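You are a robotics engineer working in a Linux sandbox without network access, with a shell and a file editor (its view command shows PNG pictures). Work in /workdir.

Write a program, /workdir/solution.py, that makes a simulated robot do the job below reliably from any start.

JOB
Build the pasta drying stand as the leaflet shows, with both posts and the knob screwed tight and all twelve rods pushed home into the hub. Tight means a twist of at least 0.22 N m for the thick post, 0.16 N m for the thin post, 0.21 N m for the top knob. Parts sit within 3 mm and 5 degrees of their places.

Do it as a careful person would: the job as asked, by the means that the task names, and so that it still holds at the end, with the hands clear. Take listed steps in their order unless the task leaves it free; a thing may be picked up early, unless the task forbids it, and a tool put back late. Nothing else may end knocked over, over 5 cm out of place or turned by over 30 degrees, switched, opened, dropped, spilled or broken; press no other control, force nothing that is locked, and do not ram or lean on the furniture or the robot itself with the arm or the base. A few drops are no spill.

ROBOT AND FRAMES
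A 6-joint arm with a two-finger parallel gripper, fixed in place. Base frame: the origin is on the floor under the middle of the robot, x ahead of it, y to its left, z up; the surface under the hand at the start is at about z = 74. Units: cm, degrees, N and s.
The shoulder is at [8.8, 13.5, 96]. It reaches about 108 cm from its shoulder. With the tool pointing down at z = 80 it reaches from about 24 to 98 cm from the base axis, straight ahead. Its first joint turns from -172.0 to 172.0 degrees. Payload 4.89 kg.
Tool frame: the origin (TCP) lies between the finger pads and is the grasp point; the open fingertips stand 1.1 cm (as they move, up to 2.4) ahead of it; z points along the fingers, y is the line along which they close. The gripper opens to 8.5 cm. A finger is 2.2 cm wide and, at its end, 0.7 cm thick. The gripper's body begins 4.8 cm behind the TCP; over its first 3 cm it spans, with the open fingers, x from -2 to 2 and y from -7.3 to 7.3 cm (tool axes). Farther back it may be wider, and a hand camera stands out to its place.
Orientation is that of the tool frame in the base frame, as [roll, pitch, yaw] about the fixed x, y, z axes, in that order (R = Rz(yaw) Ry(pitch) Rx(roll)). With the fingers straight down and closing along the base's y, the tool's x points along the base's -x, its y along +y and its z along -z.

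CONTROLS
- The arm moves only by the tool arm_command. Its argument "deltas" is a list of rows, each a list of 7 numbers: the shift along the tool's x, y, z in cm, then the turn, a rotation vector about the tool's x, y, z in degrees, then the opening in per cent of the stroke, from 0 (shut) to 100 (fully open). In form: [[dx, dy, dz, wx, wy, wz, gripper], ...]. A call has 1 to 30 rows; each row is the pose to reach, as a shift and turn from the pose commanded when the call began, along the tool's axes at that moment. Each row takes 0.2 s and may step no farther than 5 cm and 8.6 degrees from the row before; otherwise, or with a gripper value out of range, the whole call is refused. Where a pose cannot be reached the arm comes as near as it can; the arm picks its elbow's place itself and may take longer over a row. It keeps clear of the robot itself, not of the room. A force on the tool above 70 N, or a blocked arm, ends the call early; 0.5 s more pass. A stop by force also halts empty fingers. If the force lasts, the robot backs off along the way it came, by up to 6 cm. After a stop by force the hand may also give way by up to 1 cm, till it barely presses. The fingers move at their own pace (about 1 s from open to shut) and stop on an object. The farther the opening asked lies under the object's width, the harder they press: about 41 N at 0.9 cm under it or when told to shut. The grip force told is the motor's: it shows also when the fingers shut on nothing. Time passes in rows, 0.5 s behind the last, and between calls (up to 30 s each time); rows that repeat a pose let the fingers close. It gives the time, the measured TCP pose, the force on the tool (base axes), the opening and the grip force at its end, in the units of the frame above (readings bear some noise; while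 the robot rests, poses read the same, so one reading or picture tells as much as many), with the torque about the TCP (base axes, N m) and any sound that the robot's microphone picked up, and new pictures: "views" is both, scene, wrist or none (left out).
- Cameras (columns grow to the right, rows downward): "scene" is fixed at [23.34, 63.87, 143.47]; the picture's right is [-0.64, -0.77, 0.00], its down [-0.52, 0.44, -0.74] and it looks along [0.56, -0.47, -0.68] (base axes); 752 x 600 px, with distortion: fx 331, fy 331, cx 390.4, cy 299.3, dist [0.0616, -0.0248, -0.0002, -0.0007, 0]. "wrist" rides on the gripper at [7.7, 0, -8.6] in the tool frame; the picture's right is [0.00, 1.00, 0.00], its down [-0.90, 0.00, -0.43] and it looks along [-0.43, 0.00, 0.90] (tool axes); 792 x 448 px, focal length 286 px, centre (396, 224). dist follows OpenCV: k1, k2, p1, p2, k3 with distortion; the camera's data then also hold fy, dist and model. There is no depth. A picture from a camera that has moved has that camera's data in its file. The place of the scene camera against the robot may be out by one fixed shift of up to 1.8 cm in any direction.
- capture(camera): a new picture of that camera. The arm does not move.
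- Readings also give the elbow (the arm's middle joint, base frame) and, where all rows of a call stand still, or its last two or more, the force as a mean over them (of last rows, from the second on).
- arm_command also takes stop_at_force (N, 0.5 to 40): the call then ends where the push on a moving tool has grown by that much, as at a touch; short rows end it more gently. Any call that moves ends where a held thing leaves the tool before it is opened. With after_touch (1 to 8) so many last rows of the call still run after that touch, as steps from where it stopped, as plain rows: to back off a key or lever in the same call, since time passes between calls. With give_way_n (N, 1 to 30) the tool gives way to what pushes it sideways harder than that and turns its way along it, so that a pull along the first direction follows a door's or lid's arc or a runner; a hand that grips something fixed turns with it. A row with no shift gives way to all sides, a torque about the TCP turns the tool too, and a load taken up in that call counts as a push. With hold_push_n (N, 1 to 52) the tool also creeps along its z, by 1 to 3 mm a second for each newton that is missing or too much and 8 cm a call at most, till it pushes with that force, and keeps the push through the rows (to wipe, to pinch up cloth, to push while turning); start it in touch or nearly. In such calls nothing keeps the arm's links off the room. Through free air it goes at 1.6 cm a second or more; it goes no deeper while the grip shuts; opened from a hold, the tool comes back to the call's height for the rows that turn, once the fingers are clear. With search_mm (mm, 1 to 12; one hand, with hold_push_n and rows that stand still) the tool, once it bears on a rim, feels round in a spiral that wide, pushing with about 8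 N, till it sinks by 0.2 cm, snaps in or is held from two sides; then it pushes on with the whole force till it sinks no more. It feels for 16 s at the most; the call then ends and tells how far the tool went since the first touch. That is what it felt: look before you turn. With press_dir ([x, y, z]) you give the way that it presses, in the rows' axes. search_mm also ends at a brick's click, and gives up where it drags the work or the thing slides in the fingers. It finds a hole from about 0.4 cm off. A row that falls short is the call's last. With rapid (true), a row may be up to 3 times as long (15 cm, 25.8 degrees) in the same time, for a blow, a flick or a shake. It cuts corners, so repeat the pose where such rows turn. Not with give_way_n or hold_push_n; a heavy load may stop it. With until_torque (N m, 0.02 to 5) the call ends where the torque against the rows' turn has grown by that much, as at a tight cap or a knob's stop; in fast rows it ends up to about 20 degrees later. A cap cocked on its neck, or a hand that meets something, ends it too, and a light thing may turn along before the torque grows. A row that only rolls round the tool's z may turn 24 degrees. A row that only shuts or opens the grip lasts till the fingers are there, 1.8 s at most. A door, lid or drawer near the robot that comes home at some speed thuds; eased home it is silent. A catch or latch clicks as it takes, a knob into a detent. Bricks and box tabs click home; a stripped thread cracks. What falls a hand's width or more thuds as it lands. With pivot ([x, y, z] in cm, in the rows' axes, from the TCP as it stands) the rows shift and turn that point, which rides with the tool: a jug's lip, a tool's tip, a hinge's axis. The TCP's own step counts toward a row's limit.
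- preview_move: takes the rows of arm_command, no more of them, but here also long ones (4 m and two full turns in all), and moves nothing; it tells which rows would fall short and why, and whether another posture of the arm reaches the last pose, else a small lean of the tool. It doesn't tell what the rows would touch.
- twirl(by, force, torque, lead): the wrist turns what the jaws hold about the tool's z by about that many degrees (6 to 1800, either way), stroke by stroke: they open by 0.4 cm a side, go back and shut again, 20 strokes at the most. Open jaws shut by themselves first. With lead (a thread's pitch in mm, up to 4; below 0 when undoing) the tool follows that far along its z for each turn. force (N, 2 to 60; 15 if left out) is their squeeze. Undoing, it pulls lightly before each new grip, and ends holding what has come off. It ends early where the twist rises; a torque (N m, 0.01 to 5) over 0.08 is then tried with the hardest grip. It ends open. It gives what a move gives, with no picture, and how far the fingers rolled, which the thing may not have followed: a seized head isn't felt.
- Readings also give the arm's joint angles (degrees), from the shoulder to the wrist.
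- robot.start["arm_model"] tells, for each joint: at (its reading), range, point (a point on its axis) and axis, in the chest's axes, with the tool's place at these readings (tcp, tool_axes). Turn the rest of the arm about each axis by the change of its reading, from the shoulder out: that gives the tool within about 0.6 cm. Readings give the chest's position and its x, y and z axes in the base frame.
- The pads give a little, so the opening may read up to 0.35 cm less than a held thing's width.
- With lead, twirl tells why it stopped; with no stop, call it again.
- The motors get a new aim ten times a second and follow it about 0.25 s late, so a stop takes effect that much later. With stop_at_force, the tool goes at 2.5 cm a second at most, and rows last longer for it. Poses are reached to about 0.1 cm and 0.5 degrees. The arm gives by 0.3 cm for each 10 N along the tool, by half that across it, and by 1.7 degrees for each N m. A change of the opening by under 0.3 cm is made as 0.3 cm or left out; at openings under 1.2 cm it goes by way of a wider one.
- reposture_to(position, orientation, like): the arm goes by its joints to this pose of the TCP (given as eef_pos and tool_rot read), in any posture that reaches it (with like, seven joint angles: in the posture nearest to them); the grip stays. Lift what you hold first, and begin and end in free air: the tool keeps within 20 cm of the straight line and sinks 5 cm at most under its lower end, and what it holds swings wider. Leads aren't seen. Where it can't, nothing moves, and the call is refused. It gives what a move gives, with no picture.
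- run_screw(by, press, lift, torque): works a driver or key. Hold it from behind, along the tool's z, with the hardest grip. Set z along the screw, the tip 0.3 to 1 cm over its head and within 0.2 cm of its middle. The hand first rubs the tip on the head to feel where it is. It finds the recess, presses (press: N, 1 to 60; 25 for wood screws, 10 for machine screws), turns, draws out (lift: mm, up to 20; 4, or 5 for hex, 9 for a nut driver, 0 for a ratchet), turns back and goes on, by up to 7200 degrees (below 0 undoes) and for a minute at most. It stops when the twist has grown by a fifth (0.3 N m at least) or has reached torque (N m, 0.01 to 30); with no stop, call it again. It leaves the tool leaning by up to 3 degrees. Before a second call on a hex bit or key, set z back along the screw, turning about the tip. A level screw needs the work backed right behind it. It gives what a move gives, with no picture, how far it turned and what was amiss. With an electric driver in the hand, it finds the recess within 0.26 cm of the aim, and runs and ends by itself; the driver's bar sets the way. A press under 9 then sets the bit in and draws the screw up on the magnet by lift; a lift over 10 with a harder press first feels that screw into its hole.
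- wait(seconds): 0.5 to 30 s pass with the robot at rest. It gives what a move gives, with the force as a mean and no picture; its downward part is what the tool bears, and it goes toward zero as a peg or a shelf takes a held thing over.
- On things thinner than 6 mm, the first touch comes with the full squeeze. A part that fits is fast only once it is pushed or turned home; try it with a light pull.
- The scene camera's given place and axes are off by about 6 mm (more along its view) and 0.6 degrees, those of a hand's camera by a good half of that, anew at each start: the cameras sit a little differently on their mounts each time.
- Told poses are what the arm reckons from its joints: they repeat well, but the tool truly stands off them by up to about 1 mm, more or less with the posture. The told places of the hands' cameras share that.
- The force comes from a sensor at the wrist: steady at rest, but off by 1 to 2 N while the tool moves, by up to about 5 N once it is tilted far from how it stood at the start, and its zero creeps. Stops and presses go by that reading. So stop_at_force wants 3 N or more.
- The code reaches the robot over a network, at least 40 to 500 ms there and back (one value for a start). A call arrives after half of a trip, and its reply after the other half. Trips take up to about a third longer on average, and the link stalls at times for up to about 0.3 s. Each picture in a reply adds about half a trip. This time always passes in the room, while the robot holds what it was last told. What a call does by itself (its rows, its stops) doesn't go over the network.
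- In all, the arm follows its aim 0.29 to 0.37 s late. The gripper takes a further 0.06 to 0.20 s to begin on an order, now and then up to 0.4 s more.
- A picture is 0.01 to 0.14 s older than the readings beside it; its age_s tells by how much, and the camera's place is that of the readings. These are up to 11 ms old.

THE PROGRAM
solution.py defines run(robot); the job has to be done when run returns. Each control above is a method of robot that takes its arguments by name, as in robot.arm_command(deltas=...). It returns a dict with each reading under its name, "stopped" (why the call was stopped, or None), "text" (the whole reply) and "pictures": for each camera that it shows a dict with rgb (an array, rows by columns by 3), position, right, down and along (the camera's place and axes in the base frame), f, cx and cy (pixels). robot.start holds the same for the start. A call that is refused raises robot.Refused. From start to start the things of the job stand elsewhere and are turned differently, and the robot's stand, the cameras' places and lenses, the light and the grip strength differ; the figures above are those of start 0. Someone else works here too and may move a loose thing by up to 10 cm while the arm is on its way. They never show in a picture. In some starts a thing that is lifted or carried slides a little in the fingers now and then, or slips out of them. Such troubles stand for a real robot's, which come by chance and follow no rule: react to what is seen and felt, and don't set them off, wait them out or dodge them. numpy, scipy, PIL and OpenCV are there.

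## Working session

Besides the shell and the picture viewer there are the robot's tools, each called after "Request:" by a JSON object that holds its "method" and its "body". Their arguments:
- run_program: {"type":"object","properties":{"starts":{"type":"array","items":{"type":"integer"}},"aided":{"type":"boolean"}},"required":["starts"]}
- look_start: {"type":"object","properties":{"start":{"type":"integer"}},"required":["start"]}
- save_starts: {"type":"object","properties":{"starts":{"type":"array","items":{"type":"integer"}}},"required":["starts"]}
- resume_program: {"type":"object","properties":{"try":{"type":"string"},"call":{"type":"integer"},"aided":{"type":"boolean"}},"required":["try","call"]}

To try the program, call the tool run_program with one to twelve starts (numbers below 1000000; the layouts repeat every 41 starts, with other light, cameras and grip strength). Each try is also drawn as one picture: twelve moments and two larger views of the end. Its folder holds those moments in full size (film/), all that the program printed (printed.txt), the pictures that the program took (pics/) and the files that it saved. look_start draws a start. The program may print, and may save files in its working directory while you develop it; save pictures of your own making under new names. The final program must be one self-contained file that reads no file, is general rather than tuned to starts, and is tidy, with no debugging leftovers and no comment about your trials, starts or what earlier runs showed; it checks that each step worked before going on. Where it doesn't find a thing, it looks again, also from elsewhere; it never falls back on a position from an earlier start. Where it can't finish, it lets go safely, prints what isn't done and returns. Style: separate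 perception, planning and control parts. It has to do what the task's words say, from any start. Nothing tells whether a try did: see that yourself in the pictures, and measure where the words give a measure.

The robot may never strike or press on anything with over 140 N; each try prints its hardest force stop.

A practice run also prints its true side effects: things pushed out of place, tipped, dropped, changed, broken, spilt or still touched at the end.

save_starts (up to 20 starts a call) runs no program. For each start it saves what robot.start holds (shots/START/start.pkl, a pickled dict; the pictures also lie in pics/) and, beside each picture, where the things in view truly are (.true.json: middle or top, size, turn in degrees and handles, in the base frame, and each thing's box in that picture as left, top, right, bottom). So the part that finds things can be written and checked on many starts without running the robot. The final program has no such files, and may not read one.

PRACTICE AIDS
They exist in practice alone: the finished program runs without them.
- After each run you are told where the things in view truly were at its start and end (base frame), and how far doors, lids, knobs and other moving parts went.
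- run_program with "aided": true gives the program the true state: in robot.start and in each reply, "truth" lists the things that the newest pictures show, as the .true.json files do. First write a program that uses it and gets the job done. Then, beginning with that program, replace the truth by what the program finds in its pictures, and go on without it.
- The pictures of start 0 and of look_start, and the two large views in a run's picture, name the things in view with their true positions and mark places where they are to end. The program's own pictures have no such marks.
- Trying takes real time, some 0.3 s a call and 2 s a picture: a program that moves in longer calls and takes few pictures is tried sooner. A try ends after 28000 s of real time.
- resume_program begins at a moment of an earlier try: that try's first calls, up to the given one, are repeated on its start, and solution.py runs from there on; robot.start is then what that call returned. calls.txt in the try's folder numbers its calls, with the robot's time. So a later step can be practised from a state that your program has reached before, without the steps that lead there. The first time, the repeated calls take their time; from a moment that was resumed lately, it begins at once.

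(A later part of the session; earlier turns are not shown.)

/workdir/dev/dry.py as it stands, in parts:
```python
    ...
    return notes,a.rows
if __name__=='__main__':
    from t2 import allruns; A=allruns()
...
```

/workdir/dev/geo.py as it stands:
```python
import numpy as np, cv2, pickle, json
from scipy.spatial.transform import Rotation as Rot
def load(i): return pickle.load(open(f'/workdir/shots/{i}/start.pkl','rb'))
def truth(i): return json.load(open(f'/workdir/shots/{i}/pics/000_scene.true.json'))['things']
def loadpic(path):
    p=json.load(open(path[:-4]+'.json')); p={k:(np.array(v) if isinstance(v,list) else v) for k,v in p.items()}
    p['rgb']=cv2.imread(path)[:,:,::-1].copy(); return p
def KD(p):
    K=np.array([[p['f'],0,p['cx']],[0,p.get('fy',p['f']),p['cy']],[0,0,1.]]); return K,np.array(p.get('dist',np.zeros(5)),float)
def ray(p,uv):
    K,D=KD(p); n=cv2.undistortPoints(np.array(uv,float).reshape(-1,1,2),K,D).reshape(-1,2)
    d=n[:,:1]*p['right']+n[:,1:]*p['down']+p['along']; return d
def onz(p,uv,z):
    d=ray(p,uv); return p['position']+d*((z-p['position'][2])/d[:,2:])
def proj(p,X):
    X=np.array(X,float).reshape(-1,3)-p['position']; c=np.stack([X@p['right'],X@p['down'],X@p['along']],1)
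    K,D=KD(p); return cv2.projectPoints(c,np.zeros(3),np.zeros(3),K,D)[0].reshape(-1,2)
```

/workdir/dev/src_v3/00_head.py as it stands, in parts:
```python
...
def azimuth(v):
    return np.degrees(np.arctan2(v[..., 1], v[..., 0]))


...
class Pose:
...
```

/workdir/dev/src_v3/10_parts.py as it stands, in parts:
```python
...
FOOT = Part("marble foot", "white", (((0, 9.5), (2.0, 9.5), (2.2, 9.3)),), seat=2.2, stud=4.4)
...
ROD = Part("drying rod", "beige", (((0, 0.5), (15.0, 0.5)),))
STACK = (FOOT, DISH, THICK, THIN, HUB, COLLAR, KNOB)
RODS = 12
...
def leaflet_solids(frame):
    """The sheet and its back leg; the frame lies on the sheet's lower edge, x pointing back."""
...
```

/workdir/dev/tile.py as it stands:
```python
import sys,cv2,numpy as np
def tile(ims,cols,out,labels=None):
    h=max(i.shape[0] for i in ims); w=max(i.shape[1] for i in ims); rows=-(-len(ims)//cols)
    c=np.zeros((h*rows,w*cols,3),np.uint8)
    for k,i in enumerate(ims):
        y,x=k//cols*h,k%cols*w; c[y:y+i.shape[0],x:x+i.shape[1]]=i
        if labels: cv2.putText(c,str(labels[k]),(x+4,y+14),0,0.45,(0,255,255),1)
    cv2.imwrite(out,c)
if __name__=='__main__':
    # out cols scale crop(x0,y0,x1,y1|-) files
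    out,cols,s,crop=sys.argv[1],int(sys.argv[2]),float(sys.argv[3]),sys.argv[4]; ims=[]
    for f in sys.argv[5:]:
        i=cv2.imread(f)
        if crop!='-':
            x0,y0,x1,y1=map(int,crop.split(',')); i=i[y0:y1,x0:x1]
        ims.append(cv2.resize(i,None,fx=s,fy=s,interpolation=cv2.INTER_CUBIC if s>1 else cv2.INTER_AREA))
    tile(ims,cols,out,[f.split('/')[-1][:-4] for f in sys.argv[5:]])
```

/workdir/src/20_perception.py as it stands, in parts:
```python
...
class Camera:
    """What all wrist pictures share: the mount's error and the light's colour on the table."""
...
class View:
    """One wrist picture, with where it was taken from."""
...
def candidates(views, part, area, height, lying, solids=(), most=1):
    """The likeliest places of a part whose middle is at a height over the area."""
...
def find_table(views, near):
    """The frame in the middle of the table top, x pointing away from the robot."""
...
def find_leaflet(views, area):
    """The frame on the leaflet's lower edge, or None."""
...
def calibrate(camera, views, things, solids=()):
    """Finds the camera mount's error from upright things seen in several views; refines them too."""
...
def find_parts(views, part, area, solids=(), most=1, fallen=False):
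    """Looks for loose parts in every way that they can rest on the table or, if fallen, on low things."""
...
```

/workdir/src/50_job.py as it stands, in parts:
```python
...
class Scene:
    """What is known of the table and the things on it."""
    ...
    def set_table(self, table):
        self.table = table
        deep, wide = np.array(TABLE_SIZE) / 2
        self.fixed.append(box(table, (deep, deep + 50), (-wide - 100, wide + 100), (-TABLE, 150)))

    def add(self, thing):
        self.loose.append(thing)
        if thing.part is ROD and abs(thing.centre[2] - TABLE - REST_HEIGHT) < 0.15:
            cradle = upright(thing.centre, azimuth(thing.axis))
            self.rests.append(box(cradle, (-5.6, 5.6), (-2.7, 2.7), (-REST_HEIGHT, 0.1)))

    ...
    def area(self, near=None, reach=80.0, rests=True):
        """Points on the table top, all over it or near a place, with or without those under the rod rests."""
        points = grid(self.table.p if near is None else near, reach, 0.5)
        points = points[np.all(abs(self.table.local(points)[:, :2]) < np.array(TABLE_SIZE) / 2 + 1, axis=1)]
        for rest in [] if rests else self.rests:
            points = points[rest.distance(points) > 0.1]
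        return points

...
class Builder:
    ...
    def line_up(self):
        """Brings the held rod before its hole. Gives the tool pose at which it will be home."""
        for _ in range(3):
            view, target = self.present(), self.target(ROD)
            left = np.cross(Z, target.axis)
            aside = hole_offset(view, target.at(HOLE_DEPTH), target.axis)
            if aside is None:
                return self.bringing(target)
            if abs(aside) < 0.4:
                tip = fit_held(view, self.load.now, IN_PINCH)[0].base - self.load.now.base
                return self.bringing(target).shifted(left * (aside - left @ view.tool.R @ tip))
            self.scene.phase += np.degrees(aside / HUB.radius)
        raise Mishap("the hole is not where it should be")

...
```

```bash
cd /workdir && cat src/20_perception.py
```

```text
# =============================================================================
# Perception
# =============================================================================

# Mean and spread of (log brightness, log red/green, log blue/green), all against the table top.
COLOURS = {
    "table": ((-0.10, 0.00, 0.00), (0.22, 0.03, 0.04)),
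    "white": ((0.45, 0.035, -0.01), (0.16, 0.03, 0.04)),
    "dark": ((-1.00, 0.04, -0.02), (0.30, 0.06, 0.06)),
    "tile": ((0.00, 0.26, -0.11), (0.30, 0.05, 0.04)),
    "blue": ((-0.30, -0.27, 0.44), (0.35, 0.10, 0.13)),
    "red": ((-0.35, 0.80, -0.07), (0.40, 0.20, 0.08)),
    "brass": ((-0.30, 0.26, -0.62), (0.50, 0.08, 0.15)),
    "wood": ((-0.35, 0.32, -0.32), (0.35, 0.06, 0.08)),
    "beige": ((0.18, 0.16, -0.23), (0.24, 0.035, 0.055)),
}
# The thick post's dark wood takes in the other browns, as its sheen and shade do.
WALNUT = ((-0.85, 0.32, -0.17), (0.45, 0.08, 0.13))

# How far a thing may be from where it is expected: shifts in cm, then turns in degrees.
ON_TABLE = np.array([3, 3, 0.02, 0.1, 0.1, 20])
ON_STUD = np.array([0.3, 0.3, 0.5, 0.3, 0.3, 0.3])
ANYHOW = np.array([3, 3, 1, 10, 10, 20])
IN_HOLE = np.array([0.1, 0.1, 1, 3, 3, 0.1])
IN_FINGERS = np.array([0.5, 0.03, 0.5, 0.3, 2, 0.3])
IN_PINCH = np.array([1, 0.3, 1, 3, 10, 5])
MOUNT_SLACK = np.array([0.4, 0.4, 0.6, 0.4, 0.4, 0.4])


class Camera:
    """What all wrist pictures share: the mount's error and the light's colour on the table."""

    def __init__(self):
        self.error = np.zeros(6)
        self.tint = None

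    def table_colour(self, tones):
        """The table's tone in one picture, taken from its smooth, grey areas."""
        smooth = cv2.GaussianBlur(tones[..., 0], (0, 0), 1.5)
        rough = cv2.blur(abs(cv2.Laplacian(smooth, -1)), (15, 15))
        calm = tones[:250:2, ::2][rough[:250:2, ::2] < 0.008]
        tint = np.zeros(2) if self.tint is None else self.tint
        grey = calm
        for width in (0.2, 0.08, 0.04) if self.tint is None else (0.04,):
            near = calm[abs(calm[:, 1:] - tint).max(axis=1) < width]
            if len(near) > 500:
                grey, tint = near, np.median(near[:, 1:], axis=0)
        if len(grey) == 0:
            grey = tones.reshape(-1, 3)
        return np.array([np.percentile(grey[:, 0], 45), *(tint if self.tint is None else self.tint)])


class View:
    """One wrist picture, with where it was taken from."""

    def __init__(self, picture, tool, opening, camera):
        self.camera, self.tool = camera, tool
        self.told = Pose(np.array(picture["position"], float),
                         np.column_stack([picture[k] for k in ("right", "down", "along")]))
        self.focal, self.middle = picture["f"], np.array([picture["cx"], picture["cy"]])
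        rgb = cv2.GaussianBlur(np.asarray(picture["rgb"], np.float32), (0, 0), 0.7)
        self.size = np.array(rgb.shape[1::-1])
        mix = np.array([[1 / 3, 1, 0], [1 / 3, -1, -1], [1 / 3, 0, 1]], np.float32)
        self.tones = np.log(rgb + 6) @ mix
        self.table = camera.table_colour(self.tones)
        self.signal = rgb @ (mix * [1, 1.5, 1.5]).astype(np.float32) / float(np.exp(self.table[0]))
        self.hand = [box(tool, *spans) for spans in finger_boxes(opening)]
        self.hand.append(box(tool, (-2, 2), (-7.3, 7.3), (-9, -5.4)))
        self._shares = None

    @property
    def pose(self):
        return self.told @ small_motion(self.camera.error)

    def project(self, points):
        q = self.pose.local(points)
        return self.middle + self.focal * q[..., :2] / np.maximum(q[..., 2:], 0.01)

    def sees(self, points, solids=()):
        pixels, eye = self.project(points), self.pose.p
        seen = np.all((pixels > 2) & (pixels < self.size - 3), axis=-1)
        for solid in (*self.hand, *solids):
            seen[seen] = ~solid.hides(eye, points[seen])
        return seen

    def share(self, colour):
        """For each pixel, the belief that it has this colour."""
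        if self._shares is None:
            tones = self.tones - self.table.astype(np.float32)

            def weight(mean, spread):
                distance = (((tones - np.float32(mean)) / np.float32(spread)) ** 2).sum(axis=2)
                return (1 + distance / 8) ** -5.5 / float(np.prod(spread))

            weights, walnut = {name: weight(*model) for name, model in COLOURS.items()}, weight(*WALNUT)
            total = sum(weights.values())
            shares = {name: w / total for name, w in weights.items()}
            shares["walnut"] = (walnut + weights["wood"] + weights["tile"]) / (walnut + total)
            self._shares = {name: (255 * share).astype(np.uint8) for name, share in shares.items()}
        return self._shares[colour]

    def colour_at(self, colour, points):
        u, v = np.moveaxis(np.clip(np.rint(self.project(points)), 0, self.size - 1).astype(int), -1, 0)
        return self.share(colour)[v, u] / 255


def sample(image, pixels):
    return map_coordinates(image, [pixels[..., 1], pixels[..., 0]], np.float32, order=1, mode="nearest")


# ---- finding things by colour and shape -------------------------------------

def grid(middle, reach, step):
    """Points on the table within a distance of a place."""
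    ticks = np.arange(-reach, reach + step / 2, step)
    offsets = np.stack([*np.meshgrid(ticks, ticks), np.zeros((len(ticks),) * 2)], axis=-1).reshape(-1, 3)
    return flat(middle) + Z * TABLE + offsets[norm(offsets, axis=1) <= reach]


def colour_seen(views, colour, points, solids=()):
    """The mean belief in a colour at points, over the views that see them; 0 if none does."""
    total, count = np.zeros((2, *points.shape[:-1]))
    for view in views:
        seen = view.sees(points, solids)
        total += seen * view.colour_at(colour, points)
        count += seen
    return total / np.maximum(count, 1)


def contrast(views, colour, probes, solids):
    """How much more of a colour each candidate has just inside its outline than just outside."""
    total = weight = 0
    for view in views:
        inner, outer = probes(view.pose.p)
        seen = view.sees(inner, solids) & view.sees(outer, solids)
        gain = seen * (view.colour_at(colour, inner) - view.colour_at(colour, outer))
        trust = seen.mean(axis=-1) ** 3
        total = total + trust * gain.sum(axis=-1) / np.maximum(seen.sum(axis=-1), 1)
        weight = weight + trust
    return total / np.maximum(weight, 0.5)


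def cylinder_outline(eye, centres, axes, length, radius, sides):
    """Points round the outlines of many cylinders as seen from an eye."""
    sight = centres - eye
    side = unit(np.cross(axes, sight))
    front = np.cross(side, axes) * -np.sign(dot(axes, sight) + 1e-9)[:, None]
    arc = np.radians([30, 70, 110, 150])
    flank = np.linspace(-0.8, 0.8, sides)
    around = np.concatenate([arc, -arc, np.zeros(sides), np.full(sides, np.pi)])[:, None]
    along = np.concatenate([np.ones(4), -np.ones(4), flank, flank])[:, None]
    return (centres[:, None] + axes[:, None] * along * length / 2
            + radius * (side[:, None] * np.cos(around) + front[:, None] * np.sin(around)))


def likeness(views, part, centres, axes, solids=()):
    """How well the pictures show the part at each of many places."""
    gap, sides = np.clip(0.25 * part.radius, 0.3, 0.8), int(part.length / 2) + 1

    def probes(eye):
        return [cylinder_outline(eye, centres, axes, part.length + 2 * grow, part.radius + grow, sides)
                for grow in (-gap, gap)]

    return contrast(views, part.colour, probes, solids) if len(centres) else np.zeros(0)


def candidates(views, part, area, height, lying, solids=(), most=1):
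    """The likeliest places of a part whose middle is at a height over the area."""
    centres = area + Z * height
    probes = heading(np.arange(0, 360, 90)) * 0.85 * part.radius if part.radius > 6 else np.zeros((1, 3))
    centres = centres[colour_seen(views, part.colour, centres[:, None] + probes, solids).mean(axis=1) > 0.3]
    ways = heading(np.arange(0, 180, min(15, 50 * part.radius / part.length))) if lying else Z[None]
    centres, axes = np.repeat(centres, len(ways), axis=0), np.tile(ways, (len(centres), 1))
    for sign in (1, -1) if part.radius < 6 else ():
        keep = colour_seen(views, part.colour, centres + sign * 0.4 * part.length * axes, solids) > 0.3
        centres, axes = centres[keep], axes[keep]
    scores, found = likeness(views, part, centres, axes, solids), []
    while len(found) < most and np.any(scores > 0.35):
        best = scores.argmax()
        found.append(Thing.about(part, centres[best], axes[best]))
        scores[found[-1].solids()[0].distance(centres) < 0.4] = 0
    return found


def find_table(views, near):
    """The frame in the middle of the table top, x pointing away from the robot."""
    ticks = np.arange(-130, 131.0)
    cells = np.stack([*np.meshgrid(ticks, ticks, indexing="ij"), np.zeros((len(ticks),) * 2)], axis=-1)
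    middle = flat(near) + Z * TABLE
    top = colour_seen(views, "table", cells + middle).astype(np.float32)
    size, best = np.array(TABLE_SIZE[::-1], int), (-np.inf, None)
    for yaw in azimuth(near) + np.arange(-80, 80, 1.0):
        turned = sample(top, (cells @ turn(Z * yaw).T)[..., 1::-1] - ticks[0])
        inner, whole, outer = (cv2.boxFilter(turned, -1, tuple(map(int, size + grow)), normalize=False)
                               for grow in (-5, 1, 7))
        score = (whole - inner) - (outer - whole)
        cell = np.unravel_index(score.argmax(), score.shape)
        best = max(best, (score[cell], upright(upright(middle, yaw).world(cells[cell]), yaw)), key=lambda b: b[0])
    return best[1]


def find_leaflet(views, area):
    """The frame on the leaflet's lower edge, or None."""
    slope = np.array([np.sin(np.radians(LEAFLET_LEAN)), 0, np.cos(np.radians(LEAFLET_LEAN))])
    spots = area[colour_seen(views, "white", area + Z * 0.5) > 0.3]
    yaws = np.arange(0, 360, 2.0)
    spots, backs = np.repeat(spots, len(yaws), axis=0), np.tile(heading(yaws), (len(spots), 1))

    def on_sheet(sideways, up):
        return (spots[:, None] + np.cross(Z, backs)[:, None] * np.array(sideways)[:, None]
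                + (backs * slope[0] + Z * slope[2])[:, None] * np.array(up)[:, None])

    for sideways, up, colour in ((19, 0.8, "white"), (-19, 0.8, "white"), (0, -2.5, "table")):
        keep = colour_seen(views, colour, on_sheet([sideways], [up])[:, 0]) > 0.3
        spots, backs = spots[keep], backs[keep]
    if len(spots) == 0:
        return None
    edge, rise = np.linspace(-19, 19, 9), np.linspace(2, LEAFLET_SLANT - 3, 6)

    def border(grow):
        flank = np.full(6, LEAFLET_WIDTH / 2 + grow)
        return on_sheet([*edge, *flank, *-flank], [*np.full(9, -grow), *rise, *rise])

    scores = contrast(views, "white", lambda eye: (border(-0.6), border(0.8)), ())
    best = scores.argmax()
    return upright(spots[best], azimuth(backs[best])) if scores[best] > 0.4 else None


# ---- measuring things by their edges ----------------------------------------

def outline(view, thing):
    """Points on a thing's visible outline and bore, with their outward normals in the picture."""
    frame, solids, pieces = thing.frame, thing.solids(), []
    circle = heading(np.arange(0, 360, 7.5))
    for i, lump in enumerate(thing.part.lumps):
        rings = np.vstack([circle * r + Z * h for h, r in lump])
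        pieces.append((rings, 1, solids[:i] + solids[i + 1:len(thing.part.lumps)]))
    if thing.part.hole:
        pieces.append((circle * thing.part.hole[1] + Z * thing.part.hole[0], -1, []))
    points, normals = [np.zeros((0, 3))], [np.zeros((0, 2))]
    for rings, outward, own in pieces:
        rings = frame.world(rings)
        rings = rings[view.pose.local(rings)[:, 2] > 1]
        if len(rings) < 3:
            continue
        pixels = view.project(rings)
        hull = cv2.convexHull(pixels.astype(np.float32), returnPoints=False)[:, 0]
        hull = np.append(hull, hull[0])
        steps = np.diff(pixels[hull], axis=0)
        run = np.append(0, np.cumsum(norm(steps, axis=1)))
        marks = np.linspace(0, run[-1], int(np.clip(run[-1] / 3, 12, 150)), endpoint=False)
        spots = np.column_stack([np.interp(marks, run, c) for c in rings[hull].T])
        along = unit(steps[np.searchsorted(run, marks, "right") - 1])
        seen = view.sees(spots, own)
        points.append(spots[seen])
        normals.append(outward * along[seen, ::-1] * [1, -1])
    return np.vstack(points), np.vstack(normals)


@dataclass
class Edges:
    """Where a picture shows edges near a thing's outline."""
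    points: np.ndarray     # on the outline
    slopes: np.ndarray     # pixels along the normal for each cm that a point moves
    offsets: np.ndarray    # pixels from the outline to the edge
    weights: np.ndarray

    def rows(self, frame):
        """How the outline's offsets change with a small motion in a frame."""
        twist = np.radians(np.cross(self.points - frame.p, self.slopes))
        return np.hstack([self.slopes @ frame.R, twist @ frame.R])

    @property
    def met(self):
        """Which points of the outline lie on an edge of the right colour."""
        return (abs(self.offsets) < np.maximum(1.2, 0.09 * norm(self.slopes, axis=1))) & (self.weights > 0.25)

    def support(self):
        return self.met.sum() / max(len(self.met), 12)


def find_edges(view, thing, reach, solids=()):
    """Looks across the outline, up to reach cm to either side, for the part's edge."""
    points, normals = outline(view, thing)
    seen = view.sees(points, solids)
    points, normals = points[seen], normals[seen]
    pose, pixels = view.pose, view.project(points)
    scale = view.focal / pose.local(points)[:, 2:]
    slopes = scale * np.column_stack([normals, -dot(normals, pixels - view.middle) / view.focal]) @ pose.R.T
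    width = np.maximum(reach * scale, 2.0)
    span = np.ceil(width.max(initial=0)) + 4
    steps = np.arange(-span, span + 0.25, 0.5)
    lines = pixels[:, None] + normals[:, None] * steps[:, None]
    profiles = np.stack([sample(view.signal[..., c], lines) for c in range(3)], axis=-1)
    change = 2 * norm(gaussian_filter1d(profiles, 1.4, axis=1, order=1), axis=-1)
    own = gaussian_filter1d(sample(view.share(thing.part.colour), lines) / 255, 1.5, axis=1)
    inside, outside = np.roll(own, 5, axis=1), np.roll(own, -5, axis=1)
    merit = np.minimum(change / 0.05, 1) * (0.4 * inside + 0.6 * np.maximum(inside - outside, 0) + 0.05)
    peaks = (change >= np.roll(change, 1, axis=1)) & (change > np.roll(change, -1, axis=1))
    merit *= peaks & (abs(steps) <= width)
    best = np.argmax(merit * np.sqrt(change) * (1 - 0.4 * (steps / width) ** 2), axis=1)
    i, best = np.arange(len(best)), np.clip(best, 1, len(steps) - 2)
    before, peak, after = (change[i, best + k] for k in (-1, 0, 1))
    shift = 0.5 * (after - before) / np.maximum(2 * peak - before - after, 1e-9)
    return Edges(points, slopes, steps[best] + 0.5 * np.clip(shift, -1, 1), merit[i, best])


def agreement(view, thing, solids=()):
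    """A thing's support if each way that its outline faces counts alike, a rod's ends as much as its sides."""
    edges = find_edges(view, thing, 0.15, solids)
    ways = unit(edges.slopes)
    shares = 1 / np.maximum((ways @ ways.T > 0.85).sum(axis=1), 5)
    return shares @ edges.met / max(shares.sum(), 1)


def robust_step(rows, offsets, weights, x, slack):
    """A least-squares step that discounts stray edges and keeps x within its slack."""
    step = np.zeros(len(x))
    for scale in (8, 4, 2, 1, 0.7, 0.5, 0.5):
        w = weights / (1 + ((offsets - rows @ step) / scale) ** 2) / 2
        step = np.linalg.solve((rows.T * w) @ rows + np.diag(slack ** -2.0),
                               (rows.T * w) @ offsets - x / slack ** 2)
    return step


def fit(views, thing, slack, solids=(), frame=None, reach=0.8):
    """Moves a thing, within its slack in a frame, onto the pictures' edges. Gives its support too."""
    frame = frame or upright(thing.centre)
    x = np.zeros(6)
    for narrowing in (1, 0.5, 0.25, 0.15, 0.15):
        moved = thing.moved(frame @ small_motion(x) @ frame.inverse())
        found = [find_edges(view, moved, reach * narrowing, solids) for view in views]
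        edges = Edges(*(np.concatenate(c) for c in zip(*(vars(e).values() for e in found))))
        pivot = frame.shifted(frame.R @ x[:3])
        x = x + robust_step(edges.rows(pivot), edges.offsets, edges.weights, x, slack)
    return thing.moved(frame @ small_motion(x) @ frame.inverse()), edges.support()


def fit_loose(view, guess, solids):
    """Fits a part that rests on or over the table, if it lies also farther along its axis. Gives its support too."""
    fits = [fit([view], guess.slid(by), ON_TABLE, solids) for by in ((0, 1.2, -1.2) if guess.lying else (0,))]
    return max(fits, key=lambda f: agreement(view, f[0], solids))


def fit_mounted(views, place, solids):
    """Fits a part on its stud or in its hole, where it may stand out a little. Gives its support too."""
    slack, frame = IN_HOLE if place.part is ROD else ON_STUD, place.slid(HOLE_DEPTH / 2).frame
    fits = [fit(views, place.slid(by), slack, solids, frame, 0.6) for by in (0, 0.8, 1.6)]
    return max(fits, key=lambda f: f[1])


def calibrate(camera, views, things, solids=()):
    """Finds the camera mount's error from upright things seen in several views; refines them too."""
    slack = np.concatenate([MOUNT_SLACK, np.full(2 * len(things), 5.0)])
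    for reach in (1.5, 0.8, 0.4, 0.2, 0.15):
        rows, offsets, weights = [], [], []
        for view, (i, thing) in product(views, enumerate(things)):
            edges = find_edges(view, thing, reach, solids)
            block = np.zeros((len(edges.offsets), len(slack)))
            block[:, :6] = -edges.rows(view.pose)
            block[:, 6 + 2 * i:8 + 2 * i] = edges.slopes[:, :2]
            rows.append(block)
            offsets.append(edges.offsets)
            weights.append(edges.weights)
        x = np.concatenate([camera.error, np.zeros(2 * len(things))])
        step = robust_step(np.vstack(rows), np.concatenate(offsets), np.concatenate(weights), x, slack)
        camera.error = camera.error + step[:6]
        things = [replace(t, base=t.base + [*d, 0]) for t, d in zip(things, step[6:].reshape(-1, 2))]
    return things


def stud_contrast(views, thing, solids=()):
    """How strongly something stands out where the thing's stud should be."""
    spots = thing.base + thing.axis * np.linspace(thing.part.length + 0.3, thing.part.stud - 0.2, 8)[:, None]
    side, strengths = across(thing.axis)[0], [0.0]
    for view in views:
        seen = spots[view.sees(spots, [*solids, thing.solids()[0]])]
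        lines = sample(view.signal[..., 0], view.project(seen[:, None] + side * np.arange(-0.7, 0.8, 0.1)[:, None]))
        strengths.extend(abs(np.diff(lines, 2)).sum(axis=1))
    return np.mean(strengths)


def right_way_round(views, thing, solids=()):
    """Tells the top end of a lying part from its bottom."""
    both = (thing, thing.reversed())
    if thing.part.stud:
        return max(both, key=lambda t: stud_contrast(views, t, solids))
    if thing.part is KNOB:
        return max((fit(views, t, ON_TABLE, solids, reach=0.5) for t in both), key=lambda f: f[1])[0]
    return thing


def find_parts(views, part, area, solids=(), most=1, fallen=False):
    """Looks for loose parts in every way that they can rest on the table or, if fallen, on low things."""
    stances = [(part.length / 2, False)] if part is not ROD else [(REST_HEIGHT, True)]
    if part.radius < 2:
        stances.append((part.radius, True))
    if fallen:
        stances += [(height + rise, lying) for height, lying in stances for rise in (1.2, 2.5)]
    fits = [fit(views, guess, ANYHOW if fallen else ON_TABLE, solids) for height, lying in stances
            for guess in candidates(views, part, area, height, lying, solids, most + 1)]
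    found = []
    for thing, support in sorted(fits, key=lambda f: -f[1]):
        if support > 0.55 and all(other.solids()[0].distance(thing.centre) > 0.4 for other in found):
            found.append(right_way_round(views, thing, solids) if thing.lying else thing)
    return found[:most]


def hole_phase(views, hub, solids=()):
    """The azimuth of one of the hub's side holes, from the dark spots round its rim; or None."""
    angles, wave = np.arange(0, 360, 0.5), 0
    ways = heading(angles)
    for view in views:
        spots = hub.base + ways * HUB.radius + Z * (HOLE_HEIGHT + np.array([-0.25, 0, 0.25]))[:, None, None]
        tone = sample(view.tones[..., 0], view.project(spots)).mean(axis=0)
        tone = tone - gaussian_filter1d(tone, 30, mode="wrap")
        aside = wrap(angles - azimuth(view.pose.p - hub.base))
        window = np.cos(np.radians(2 * aside)) ** 2 * (abs(aside) < 45) * view.sees(spots[1], solids)
        wave -= np.sum(window * tone * np.exp(1j * np.radians(RODS * angles))) / max(window.sum(), 30)
    return np.degrees(np.angle(wave)) / RODS if abs(wave) > 0.1 * len(views) else None


def hole_offset(view, mouth, out):
    """How far to the left of its expected place a hole in the hub's rim is seen; or None."""
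    plane = np.array([np.cross(Z, out), Z])
    shifts = np.array(list(product(np.arange(-1.2, 1.21, 0.02), np.arange(-0.3, 0.31, 0.05))))
    rays = heading(np.linspace(-10, 190, 15))[:, :2] @ plane
    inner, outer = (sample(view.tones[..., 0], view.project(mouth + (shifts @ plane)[:, None] + rays * radius))
                    for radius in (HOLE_RADIUS - 0.07, HOLE_RADIUS + 0.07))
    scores = np.sort(outer - inner, axis=1)[:, :10].mean(axis=1)
    facing = unit(view.pose.p - mouth) @ out > 0.4
    return shifts[scores.argmax(), 0] if facing and scores.max() > 0.25 else None


def fit_held(view, guess, slack=None):
    """Fits a held part, given and returned in the tool frame."""
    if slack is None:
        slack = IN_PINCH if guess.part is DISH else IN_FINGERS
    return fit([view], guess.moved(view.tool), slack, frame=view.tool @ PADS, reach=0.6)[0].moved(view.tool.inverse())


def held_agreement(view, held):
    return agreement(view, held.moved(view.tool))


def refit_held(view, before):
    """Finds a held part again, however it may have slid between the pads; or None."""
    steps = np.arange(-2, 2.1, 0.25)
    slides = [before.moved(view.tool @ PADS @ small_motion(np.array([x, 0, z, 0, tip, 0])) @ PADS.inverse())
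              for x, z, tip in product(steps, steps, range(-40, 41, 5))]
    scores = likeness([view], before.part, *np.array([(t.centre, t.axis) for t in slides]).swapaxes(0, 1))
    near, far = fit_held(view, before), fit_held(view, slides[scores.argmax()].moved(view.tool.inverse()))
    seems = far if held_agreement(view, far) > held_agreement(view, near) + 0.15 else near
    if held_agreement(view, seems) < 0.35:
        return None
    eye, ends = view.tool.local(view.pose.p), [(before.at(h), seems.at(h)) for h in (0, seems.part.length)]
    return seems if any(norm(np.cross(unit(a - eye), b - a)) > 0.12 for a, b in ends) else before
```

```bash
cd /workdir; cat dev/hook.py; cat dev/summ.py; for s in 33 19 30; do echo == $s; cat runs/033_start$s/printed.txt | tail -20; tail -30 runs/033_start$s/log.txt; done
```

```text
# ---- development instrumentation
import pickle, time, traceback
def _f(v): return np.array2string(np.asarray(v,float),precision=2,suppress_small=True,separator=',').replace(' ','')
_LOG=open('log.txt','w'); _N=[0]; _T={}
def _log(*a): print(*a,file=_LOG,flush=True)
_send=Arm.send
def _s(self,rows,**o):
    r=_send(self,rows,**o); l=self.reply; _N[0]+=1
    extra=[x for x in l['text'].split('\n') if not x.startswith('stopped') and x.split(':')[0] not in('clock','eef_pos','tool_rot','force','torque','grip_width','grasp_force','joint angles','elbow','chest position','chest axes',"joints allow a turn about the tool's z of",'mean force','stopped','truth') and x]
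    who=[f.name for f in traceback.extract_stack()[-6:-1] if f.name not in('follow','w','_s','persist')]
    _log(' c%d t%.0f'%(_N[0],l['clock']),'/'.join(who[-2:]),len(rows),_f(l['eef_pos']),'e',_f(self.pose.p-self.aim.p),'q7 %.0f'%l['joint angles'][6],'F',_f(l['force']),'Tz',l['torque'][2],'w',l['grip_width'],l['grasp_force'],(l['stopped'] or '')[:48],str(extra)[:260] if extra else '')
    return r
Arm.send=_s
_look=Arm.look; _V=[]
def _l(self):
    v=_look(self); _V.append((self.reply['clock'],v.told.p,v.told.R,v.tool.p,v.tool.R,self.width)); pickle.dump(_V,open('views.pkl','wb')); _log(' look',len(_V)-1); return v
Arm.look=_l
_fit=fit
def fit(views,thing,slack,solids=(),frame=None,reach=0.8):
    t,s=_fit(views,thing,slack,solids,frame,reach); who=traceback.extract_stack()[-2].name
    if who not in('<listcomp>','<genexpr>','find_parts'): _log('  fit',who,thing.part.name,_f(t.centre),'d',_f(t.centre-thing.centre),'ang %.1f sup %.2f'%(angle(t.axis,thing.axis),s))
    return t,s
def _wrap(name):
    f=getattr(Builder,name)
    def w(self,*a,**k):
        _log('>>',name,*[getattr(x,'name',None) or getattr(getattr(x,'part',None),'name','') for x in a]); t0=time.process_time()
        try: r=f(self,*a,**k)
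        except (Mishap,Stuck) as e: _log('!!',name,e); raise
        if name=='survey':
            s=self.scene; _log('cal',_f(self.camera.error),'foot',_f(s.foot),'cpu %.0f'%(time.process_time()-t0)); [_log('   ',t.part.name,_f(t.centre),_f(t.axis)) for t in s.loose if t.part is not ROD]; _log('    rods',len(s.all(ROD)))
            pickle.dump(dict(foot=s.foot,table=(s.table.p,s.table.R),fixed=[(x.pose.p,x.pose.R,x.half,x.round) for x in s.fixed],loose=[(t.part.name,t.base,t.axis) for t in s.loose],error=self.camera.error,tint=self.camera.tint),open('scene.pkl','wb'))
            if _STOP=='survey': raise Stuck('dev stop %d'%len(s.loose))
        if name=='check_load': _log('  load',_f(self.load.now.base),_f(self.load.now.axis),'agr %.2f %.2f'%(self.load.agreement,held_agreement(a[0],self.load.taken)),'slid %.2f'%self.load.now.apart(self.load.taken))
        if name=='measure_holes': _log('  phase %.2f'%self.scene.phase,_f(self.scene.foot))
        return r
    setattr(Builder,name,w)
for _n in ('survey','seek','take','shift','press_in','put_on','screw','tighten','measure_holes','insert_rod','recover','check_load','inspect','locate_stand','check_rods','put_back','withdraw'): _wrap(_n)
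_fm=fit_mounted
def fit_mounted(views,place,solids):
    t,s=_fm(views,place,solids)
    if place.part is ROD: _log('  rodend az %.0f ex %.2f yaw %.1f droop %.1f sup %.2f'%(azimuth(place.axis),(t.at(15)-place.at(15))@place.axis,wrap(azimuth(t.axis)-azimuth(place.axis)),np.degrees(t.axis[2]),s))
    else: _log('  seat',place.part.name,_f(t.base-place.base),'sup %.2f'%s)
    return t,s
_ph=Builder.push_home
def push_home(self,home,out,u):
    r=_ph(self,home,out,u); d=self.arm.pose.p-home.p; _log('  push az %.0f bank %.0f front %.0f'%(azimuth(out),np.degrees(np.arcsin(home.R[2,1])),home.R[:,0]@out),r,_f([d@out,d@np.cross(Z,out),d[2]])); return r
Builder.push_home=push_home
_fl=fit_loose
def fit_loose(view,guess,solids):
    t,s=_fl(view,guess,solids); _log('  loose',traceback.extract_stack()[-2].name,guess.part.name,_f(t.centre),'d',_f(t.centre-guess.centre),'ang %.1f sup %.2f agr %.2f'%(angle(t.axis,guess.axis),s,agreement(view,t,solids))); return t,s
_ho=hole_offset
def hole_offset(*a):
    r=_ho(*a); _log('  hole',r if r is None else '%.2f'%r); return r
_run=run
def run(robot):
    try: _run(robot)
    except Exception: _log(traceback.format_exc()); print(traceback.format_exc()[-600:])
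    pickle.dump(_V,open('views.pkl','wb')); _log('cpu',time.process_time())
import sys,re,numpy as np
for d in sys.argv[1:]:
    L=open(d+'/log.txt').read().split('\n'); P={}; n=0; fails=0; sh=[]
    for l in L:
        if l.startswith('  push az'):
            w=l.split(); n+=1; fails+=w[7]=='False'; P[int(w[2])]=(int(w[4]),int(w[6]))
            if w[7]=='True': sh.append(eval(w[8])[0])
    E=[l.split() for l in L if l.startswith('  rodend')][-12:]
    ex=[float(w[4]) for w in E]; odd=[]
    for w in E:
        k=min(P,key=lambda a:abs((a-int(w[2])+180)%360-180)); b,f=P[k]
        if abs(b)>3 or f<0 or abs(float(w[6]))>0.9: odd.append('b%d%s:y%s'%(b,'F'*(f<0),w[6]))
    tw=[]; 
    for i,l in enumerate(L):
        if l.startswith('>> tighten'): tw.append([])
        if 'tighten/wrench' in l: tw[-1].append(float(re.search(r'Tz (\S+)',l).group(1)))
    t=[l for l in L if l.startswith(' c')][-1].split()[1]
    sl=[float(l.split()[-1]) for l in L if l.startswith('  load')]
    print(d.split('/')[-1],t,'push %d/%d'%(n-fails,n),'short %.2f..%.2f'%(min(sh),max(sh)) if sh else '','ex %.2f..%.2f'%(min(ex),max(ex)) if ex else '','minsup %s'%min(w[10] for w in E) if E else '',*odd,'tw',*['%.2f'%sorted(x[-4:])[-2] for x in tw if x],'slid',*['%.1f'%s for s in sl if s>.3])
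    for l in L:
        if l.startswith('!!') and l.split()[1] in('put_on','screw','shift','press_in','insert_rod','check_rods','seek','survey','measure_holes') or l.startswith('>> seek') or l.startswith('>> shift') or l.startswith('>> press') or 'Traceback' in l or 'out of reach' in l or ('stopped' in l and 'travel' in l): print('     ',l[:60] if not l.startswith(' c') else l[:45]+' '+l[l.find(' w ')+12:][:80])
== 33
>> survey
 c1 t2 survey/travel 4 [26.23,-47.48,113.97] e [-0.01,0.05,-0.03] q7 -82 F [-0.6,0.1,0.3] Tz 0.01 w 8.53 0.1  
 c2 t4 go/travel 10 [27.56,-50.61,116.05] e [0.01,-0.01,0.05] q7 -14 F [0.,0.5,0.5] Tz 0.02 w 8.53 0.0  
 look 0
 c3 t7 go/travel 7 [46.95,-36.73,116.02] e [0.03,0.03,0.02] q7 -14 F [-0.4,-0.4,0.6] Tz 0.04 w 8.53 0.1  
 look 1
 c4 t10 go/travel 13 [-0.73,-54.52,115.92] e [-0.09,0.08,-0.08] q7 -14 F [0.1,0.,0.6] Tz 0.03 w 8.53 0.0  
 look 2
 c5 t14 go/travel 9 [29.05,-37.45,115.96] e [0.01,0.04,-0.04] q7 -18 F [-0.3,-0.2,0.] Tz 0.02 w 8.53 0.0  
 look 3
 c6 t16 go/travel 6 [43.55,-22.94,116.01] e [0.01,0.,0.01] q7 -18 F [-0.6,0.4,0.1] Tz 0.04 w 8.53 0.2  
 look 4
 c7 t18 go/travel 7 [50.,-1.07,116.] e [0.01,0.03,0.] q7 -18 F [-0.8,-0.7,0.5] Tz 0.03 w 8.53 0.0  
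 look 5
 c8 t24 go/travel 17 [40.03,-70.21,116.07] e [-0.05,-0.05,0.07] q7 -10 F [-0.1,0.8,0.5] Tz 0.01 w 8.53 0.0  
 look 6
 c9 t27 go/travel 8 [64.78,-51.23,116.06] e [-0.01,0.03,0.06] q7 -10 F [-1.4,0.1,0.1] Tz 0.06 w 8.53 0.0  
 look 7
 c10 t29 go/travel 9 [80.88,-21.59,115.98] e [-0.06,0.03,-0.02] q7 -10 F [-1.6,-0.7,0.] Tz 0.06 w 8.53 0.1  
 look 8
 c11 t32 go/travel 8 [83.5,8.03,116.] e [-0.09,-0.,0.] q7 -10 F [-1.1,-0.4,0.5] Tz 0.05 w 8.53 0.1  
 look 9
 c12 t43 go/travel 11 [70.54,-27.78,96.12] e [-0.04,-0.07,0.02] q7 -11 F [0.3,0.3,0.5] Tz 0.04 w 8.53 0.1  
 look 10
 c13 t46 go/travel 12 [71.14,-29.34,96.08] e [0.07,-0.03,-0.02] q7 -92 F [-0.7,0.4,0.4] Tz 0.03 w 8.53 0.1  
 look 11
 c14 t52 go/travel 23 [72.14,-26.96,96.08] e [0.06,0.,-0.02] q7 70 F [-0.3,-0.1,0.9] Tz 0.04 w 8.53 0.0  
 look 12
  fit locate_foot marble foot [71.84,-27.87,75.1] d [0.,0.,-0.] ang 0.0 sup 0.91
== 19
Not finished, as the brass collar was not found: flour dish not on, thick post not on, thin post not on, rod hub not on, brass collar not on, top knob not on, 12 rods not home.
 look 13
 c16 t84 go/travel 7 [54.93,-10.31,115.98] e [-0.01,-0.05,-0.02] q7 -16 F [0.4,0.,0.3] Tz 0.02 w 8.51 0.1  
 look 14
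 c17 t86 go/travel 7 [43.15,-33.32,116.] e [-0.1,0.03,0.] q7 -16 F [0.5,0.7,0.1] Tz 0.02 w 8.51 0.2  
 look 15
 c18 t89 go/travel 7 [21.49,-47.47,116.05] e [-0.1,0.04,0.05] q7 -16 F [0.3,-0.1,0.1] Tz 0.0 w 8.51 0.0  
 look 16
 c19 t93 go/travel 8 [34.11,-72.68,115.98] e [-0.05,0.06,-0.02] q7 -10 F [0.,0.7,0.2] Tz 0.0 w 8.51 0.1  
 look 17
 c20 t95 go/travel 8 [60.36,-55.94,116.05] e [0.02,0.01,0.05] q7 -10 F [0.,0.,-0.1] Tz 0.02 w 8.51 0.0  
 look 18
 c21 t98 go/travel 9 [78.92,-27.76,116.04] e [0.02,-0.02,0.04] q7 -10 F [0.5,-0.2,0.1] Tz 0.01 w 8.51 0.0  
 look 19
 c22 t101 go/travel 8 [83.96,1.53,116.03] e [-0.02,-0.06,0.03] q7 -10 F [0.1,-0.7,0.2] Tz 0.01 w 8.51 0.2  
 look 20
 c23 t107 go/travel 14 [43.49,-29.05,90.72] e [-0.01,-0.,-0.05] q7 -85 F [-0.1,-0.6,-0.5] Tz 0.07 w 8.51 0.0  
 look 21
 c24 t110 go/travel 13 [51.65,-12.83,90.79] e [0.,0.08,0.02] q7 41 F [-0.1,0.4,-0.7] Tz 0.0 w 8.51 0.1  
 look 22
 c25 t116 go/travel 25 [57.99,-39.89,90.78] e [0.01,-0.02,0.01] q7 -154 F [-0.4,-1.1,0.6] Tz -0.02 w 8.51 0.1  
 look 23
 c26 t123 go/travel 30 [67.38,-21.23,90.73] e [-0.01,0.01,-0.04] q7 93 F [-1.,2.1,0.9] Tz 0.17 w 8.51 0.1  
 c27 t125 go/travel 6 [68.94,-18.15,90.74] e [-0.01,-0.02,-0.03] q7 134 F [-1.2,0.7,-0.1] Tz 0.08 w 8.51 0.1  
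 look 24
!! seek the brass collar was not found
!! survey the brass collar was not found
>> withdraw
 c28 t128 draw_back/travel 4 [71.36,-16.56,94.82] e [0.02,0.01,-0.04] q7 136 F [-1.4,0.9,0.2] Tz 0.1 w 8.51 0.0  
 c29 t133 go/travel 20 [52.55,-11.73,116.] e [0.02,0.07,0.] q7 -16 F [0.4,0.2,0.1] Tz -0.01 w 8.51 0.1  
cpu 49.988568511
== 30
Trying again: the flour dish cannot reach its place as it is held.
Trying again: the flour dish is not between the fingers.
Not finished, as the flour dish is out of reach: flour dish not on, thick post not on, thin post not on, rod hub not on, brass collar not on, top knob not on, 12 rods not home.
 c23 t104 release/travel 6 [99.43,-14.36,85.54] e [0.08,-0.03,0.03] q7 57 F [0.2,-0.4,-0.7] Tz 0.01 w 2.2 0.0  
>> put_on flour dish
>> shift flour dish 
>> take flour dish flour dish
 c24 t110 go/travel 2 [99.77,-15.45,85.52] e [0.,-0.01,-0.04] q7 57 F [0.2,0.,-0.4] Tz 0.0 w 2.2 0.0  
 look 16
  fit fit_loose flour dish [110.31,-12.6,75.2] d [0.19,0.06,-0.] ang 0.0 sup 0.93
  loose resight flour dish [110.31,-12.6,75.2] d [0.19,0.06,-0.] ang 0.0 sup 0.93 agr 0.92
 c25 t111 take/travel 2 [100.6,-15.14,83.64] e [-0.,0.07,-0.04] q7 57 F [-0.2,-0.4,0.] Tz 0.03 w 2.2 0.0  
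 c26 t116 take/feel 17 [102.89,-14.65,77.07] e [0.04,-0.05,-0.] q7 58 F [0.,-0.6,-0.1] Tz 0.05 w 2.2 0.1  
 look 17
  fit fit_loose flour dish [110.57,-12.83,75.2] d [0.25,-0.23,0.] ang 0.0 sup 0.07
  loose take flour dish [110.57,-12.83,75.2] d [0.25,-0.23,0.] ang 0.0 sup 0.07 agr 0.08
 c27 t118 take/travel 4 [99.96,-15.43,85.57] e [-0.,-0.04,0.01] q7 56 F [-0.1,-0.4,-0.5] Tz 0.01 w 2.2 0.1  
>> seek flour dish 
 c28 t121 go/travel 11 [99.5,-11.35,99.6] e [-0.01,0.01,-0.01] q7 -8 F [-0.1,-0.4,-0.5] Tz 0.0 w 2.2 0.1  
 c29 t123 go/grip 2 [99.5,-11.36,99.59] e [-0.,-0.,-0.01] q7 -8 F [0.,-0.2,-0.4] Tz 0.0 w 8.48 0.0  
 look 18
!! take the flour dish is not between the fingers
!! shift the flour dish is not between the fingers
!! put_on the flour dish is not between the fingers
>> recover
 c30 t125 draw_back/travel 4 [94.19,-10.7,98.22] e [-0.04,0.02,0.04] q7 -9 F [0.,-0.6,-0.3] Tz 0.02 w 8.48 0.0  
>> put_on flour dish
>> shift flour dish
!! put_on the flour dish is out of reach
>> withdraw
 c31 t130 draw_back/travel 4 [92.95,-10.61,102.98] e [0.03,-0.05,-0.04] q7 -9 F [0.3,-0.4,-0.5] Tz 0.01 w 8.48 0.1  
 c32 t133 go/travel 11 [53.69,-5.77,116.02] e [0.04,0.03,0.02] q7 -16 F [0.4,-0.2,0.1] Tz 0.0 w 8.48 0.1  
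cpu 63.925518701
```

```bash
cd /workdir && cat dev/run.py; cat dev/lib.py; ls runs/033_start33 runs/033_start33/pics | head -50; cat runs/033_start33/calls.txt | tail -5; free -m; dmesg 2>/dev/null | tail -5
```

```text
from lib import *
class Run:
    def __init__(s,d):
        s.d=d if d.startswith('/') else '/workdir/'+d; s.sc=pickle.load(open(s.d+'/scene.pkl','rb')); s.V=pickle.load(open(s.d+'/views.pkl','rb'))
        s.files=sorted(glob.glob(s.d+'/pics/*_wrist.png'),key=lambda f:int(os.path.basename(f).split('_')[0]))[1:]
        s.cam=Camera(); s.cam.error=s.sc['error']; s.cam.tint=s.sc['tint']
    def view(s,i):
        t,cp,cR,tp,tR,w=s.V[i]; p=loadpic(s.files[i]); v=View(p,Pose(tp,tR),w,s.cam); v.rgb=p['rgb']; return v
    def scene(s):
        sc=Scene(); sc.table=Pose(*s.sc['table']); sc.fixed=[Solid(Pose(p,R),h,r) for p,R,h,r in s.sc['fixed']]; sc.foot=s.sc['foot']
        P={p.name:p for p in (*STACK,ROD)}
        for n,b,a in s.sc['loose']: sc.add(Thing(P[n],b,a))
        return sc
import glob,json,pickle,sys,time,os
sys.path.insert(0,'/workdir/dev')
for _f in sorted(glob.glob('/workdir/src/[0-9]*.py')): exec(compile(open(_f).read(),_f,'exec'))
from geo import loadpic
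from tile import tile
np.set_printoptions(precision=2,suppress=True,linewidth=160)
_a=unit(np.array([-0.4323,0,0.9018])); CAMT=Pose(np.array([7.7,0,-8.6]),np.stack([Y,np.cross(_a,Y),_a],1))
def mkview(f,cam,w=8.5):
    p=loadpic(f); told=Pose(p['position'],np.column_stack([p[k] for k in('right','down','along')]))
    v=View(p,told@CAMT.inverse(),w,cam); v.rgb=p['rgb']; return v
def draw(v,things,solids=(),box_=None,s=1,reach=0.15):
    im=cv2.resize(v.rgb[...,::-1],None,fx=s,fy=s,interpolation=cv2.INTER_CUBIC)
    for t in things:
        e=find_edges(v,t,reach,solids); near=(abs(e.offsets)<np.maximum(1.2,0.09*norm(e.slopes,axis=1)))&(e.weights>0.25)
        for u,k in zip(v.project(e.points),near):
            x,y=((u+.5)*s).astype(int); im[y:y+1+(s>1),x:x+1+(s>1)]=(0,255,0) if k else (255,0,255)
    if box_ is not None:
        x0,y0,x1,y1=[int(c*s) for c in box_]; im=im[max(y0,0):y1,max(x0,0):x1]
    return im
def crop(v,t,half=100,s=2,things=None,solids=()):
    c=np.clip(v.project(t.centre),half,v.size-half); return draw(v,things or [t],solids,(*(c-half),*(c+half)),s)
runs/033_start33:
calls.txt
film
film.png
log.txt
pics
printed.txt
solution.py
views.pkl

runs/033_start33/pics:
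000_scene.json
000_scene.png
000_wrist.json
000_wrist.png
003_wrist.json
003_wrist.png
006_wrist.json
006_wrist.png
008_wrist.json
008_wrist.png
011_wrist.json
011_wrist.png
013_wrist.json
013_wrist.png
015_wrist.json
015_wrist.png
018_wrist.json
018_wrist.png
020_wrist.json
020_wrist.png
023_wrist.json
023_wrist.png
025_wrist.json
025_wrist.png
028_wrist.json
028_wrist.png
030_wrist.json
030_wrist.png
033_wrist.json
033_wrist.png
23 42.8 s capture
24 46.0 s arm_command
25 46.1 s capture
26 51.6 s arm_command
27 51.7 s capture
               total        used        free      shared  buff/cache   available
Mem:            3984         319        3655          13         231        3664
Swap:              0           0           0
```

View /workdir/runs/033_start19/film.png

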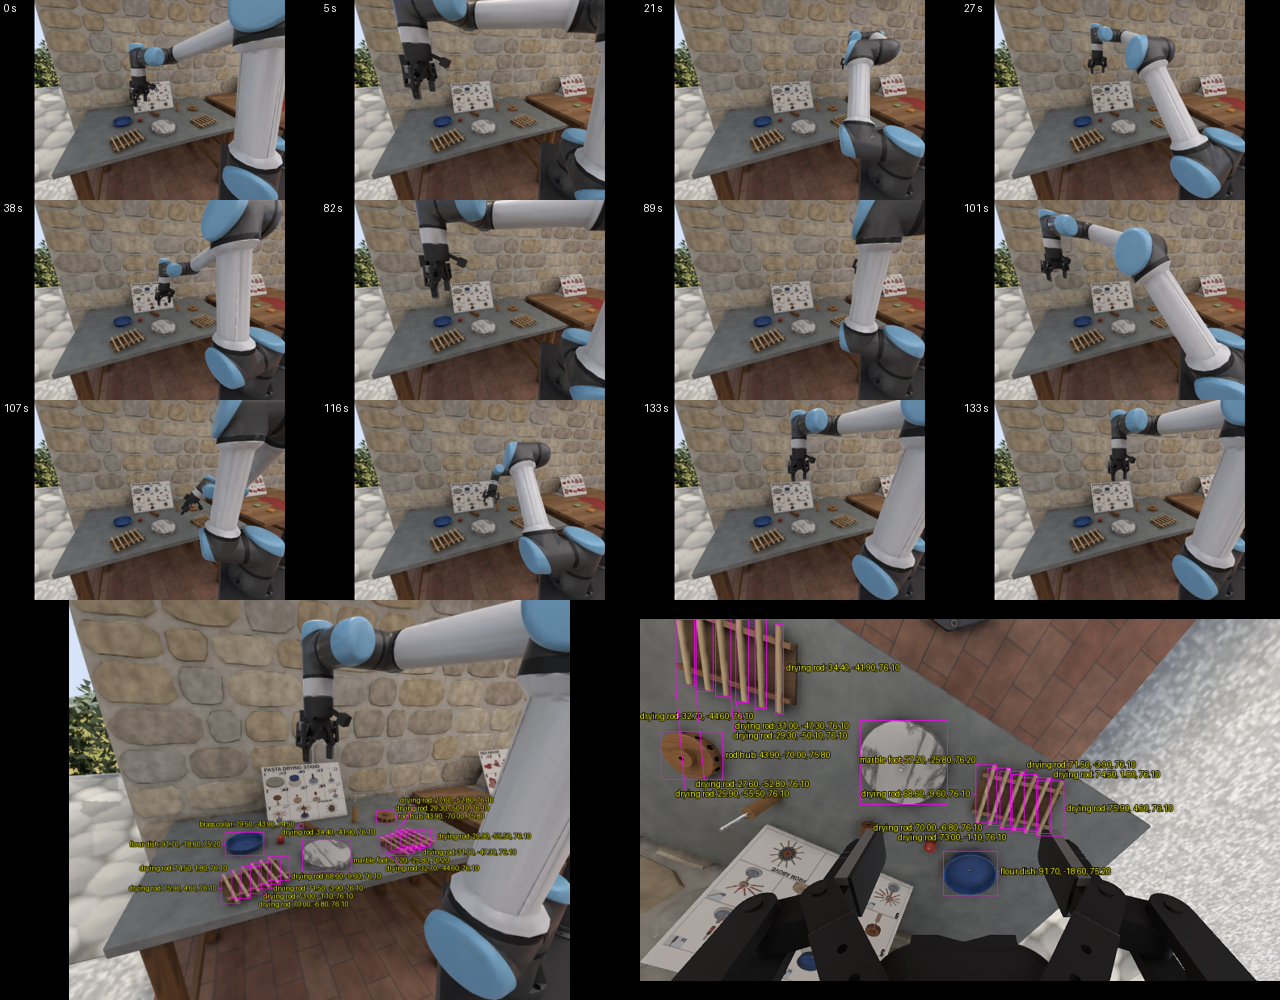

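```bash
cd /workdir && sed -i 's/fit_held(view, self.load.now, IN_PINCH)\[0\].base/fit_held(view, self.load.now, IN_PINCH).base/' src/50_job.py && cat > dev/replay.py <<'EOF'
from lib import *
import resource
def replay(d,upto=None):
    """returns views, scene after leaflet + foot"""
    d='/workdir/'+d; V=pickle.load(open(d+'/views.pkl','rb'))
    files=sorted(glob.glob(d+'/pics/*_wrist.png'),key=lambda f:int(os.path.basename(f).split('_')[0]))[1:]
    cam=Camera()
    def view(i):
        t,cp,cR,tp,tR,w=V[i]; p=loadpic(files[i]); v=View(p,Pose(tp,tR),w,cam); v.rgb=p['rgb']; return v
    views=[view(0)]; cam.tint=views[0].table[1:]
    views+=[view(i) for i in (1,2)]
    sc=Scene(); mid=find_table(views,V[0][3]).p
    views+=[view(i) for i in (3,4,5)]; sc.set_table(find_table(views,mid))
    views+=[view(i) for i in (6,7,8,9)]
    leaf=find_leaflet(views,sc.area()[::4]); sc.fixed+=leaflet_solids(leaf)
    close=[view(i) for i in (10,11,12)]
    foot=candidates(views,FOOT,sc.area()[::3],FOOT.length/2,False,sc.fixed,2)[0]
    for some in (close,close+views): foot,=calibrate(cam,some,[foot],sc.fixed)
    sc.foot=foot.base
    return views+close,sc,leaf,view
def mem(): return resource.getrusage(resource.RUSAGE_SELF).ru_maxrss/1024
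if __name__=='__main__':
    views,sc,leaf,_=replay(sys.argv[1]); print('mem',mem(),leaf.p,azimuth(leaf.R[:,0]))
    for part in (ROD,*STACK[1:]):
        t=time.process_time(); f=find_parts(views,part,sc.area(rests=False),sc.fixed,RODS if part is ROD else 1)
        for x in f: sc.add(x)
        print(part.name,len(f),[x.centre for x in f[:1]],'cpu %.1f mem %.0f'%(time.process_time()-t,mem()))
EOF
cd dev; python3 replay.py runs/033_start33; python3 replay.py runs/033_start19
```

```text
mem 301.28515625 [ 81.62 -51.05  74.  ] -36.000000000000014
drying rod 12 [array([ 46.69, -30.53,  76.1 ])] cpu 51.0 mem 480
flour dish 1 [array([ 99.05, -21.1 ,  75.22])] cpu 2.5 mem 480
thick post 1 [array([ 53.03, -42.69,  75.8 ])] cpu 7.9 mem 480
thin post 1 [array([ 59.23, -46.13,  78.25])] cpu 3.7 mem 480
rod hub 1 [array([ 49.93, -65.14,  75.21])] cpu 0.9 mem 480
brass collar 1 [array([76.25, -9.95, 74.5 ])] cpu 1.2 mem 480
top knob 1 [array([108.27,   4.8 ,  75.7 ])] cpu 1.1 mem 480
mem 301.671875 [ 78.53 -51.16  74.  ] -46.00000000000001
drying rod 12 [array([68.51, -9.57, 76.12])] cpu 39.9 mem 421
flour dish 1 [array([ 91.7 , -18.6 ,  75.22])] cpu 2.5 mem 421
thick post 1 [array([ 73.55, -41.55,  75.78])] cpu 3.1 mem 421
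thin post 1 [array([ 57.48, -59.27,  78.25])] cpu 2.7 mem 421
rod hub 1 [array([ 43.94, -70.04,  75.19])] cpu 0.8 mem 421
brass collar 0 [] cpu 0.9 mem 421
top knob 1 [array([ 79.57, -26.55,  75.71])] cpu 1.2 mem 421
```

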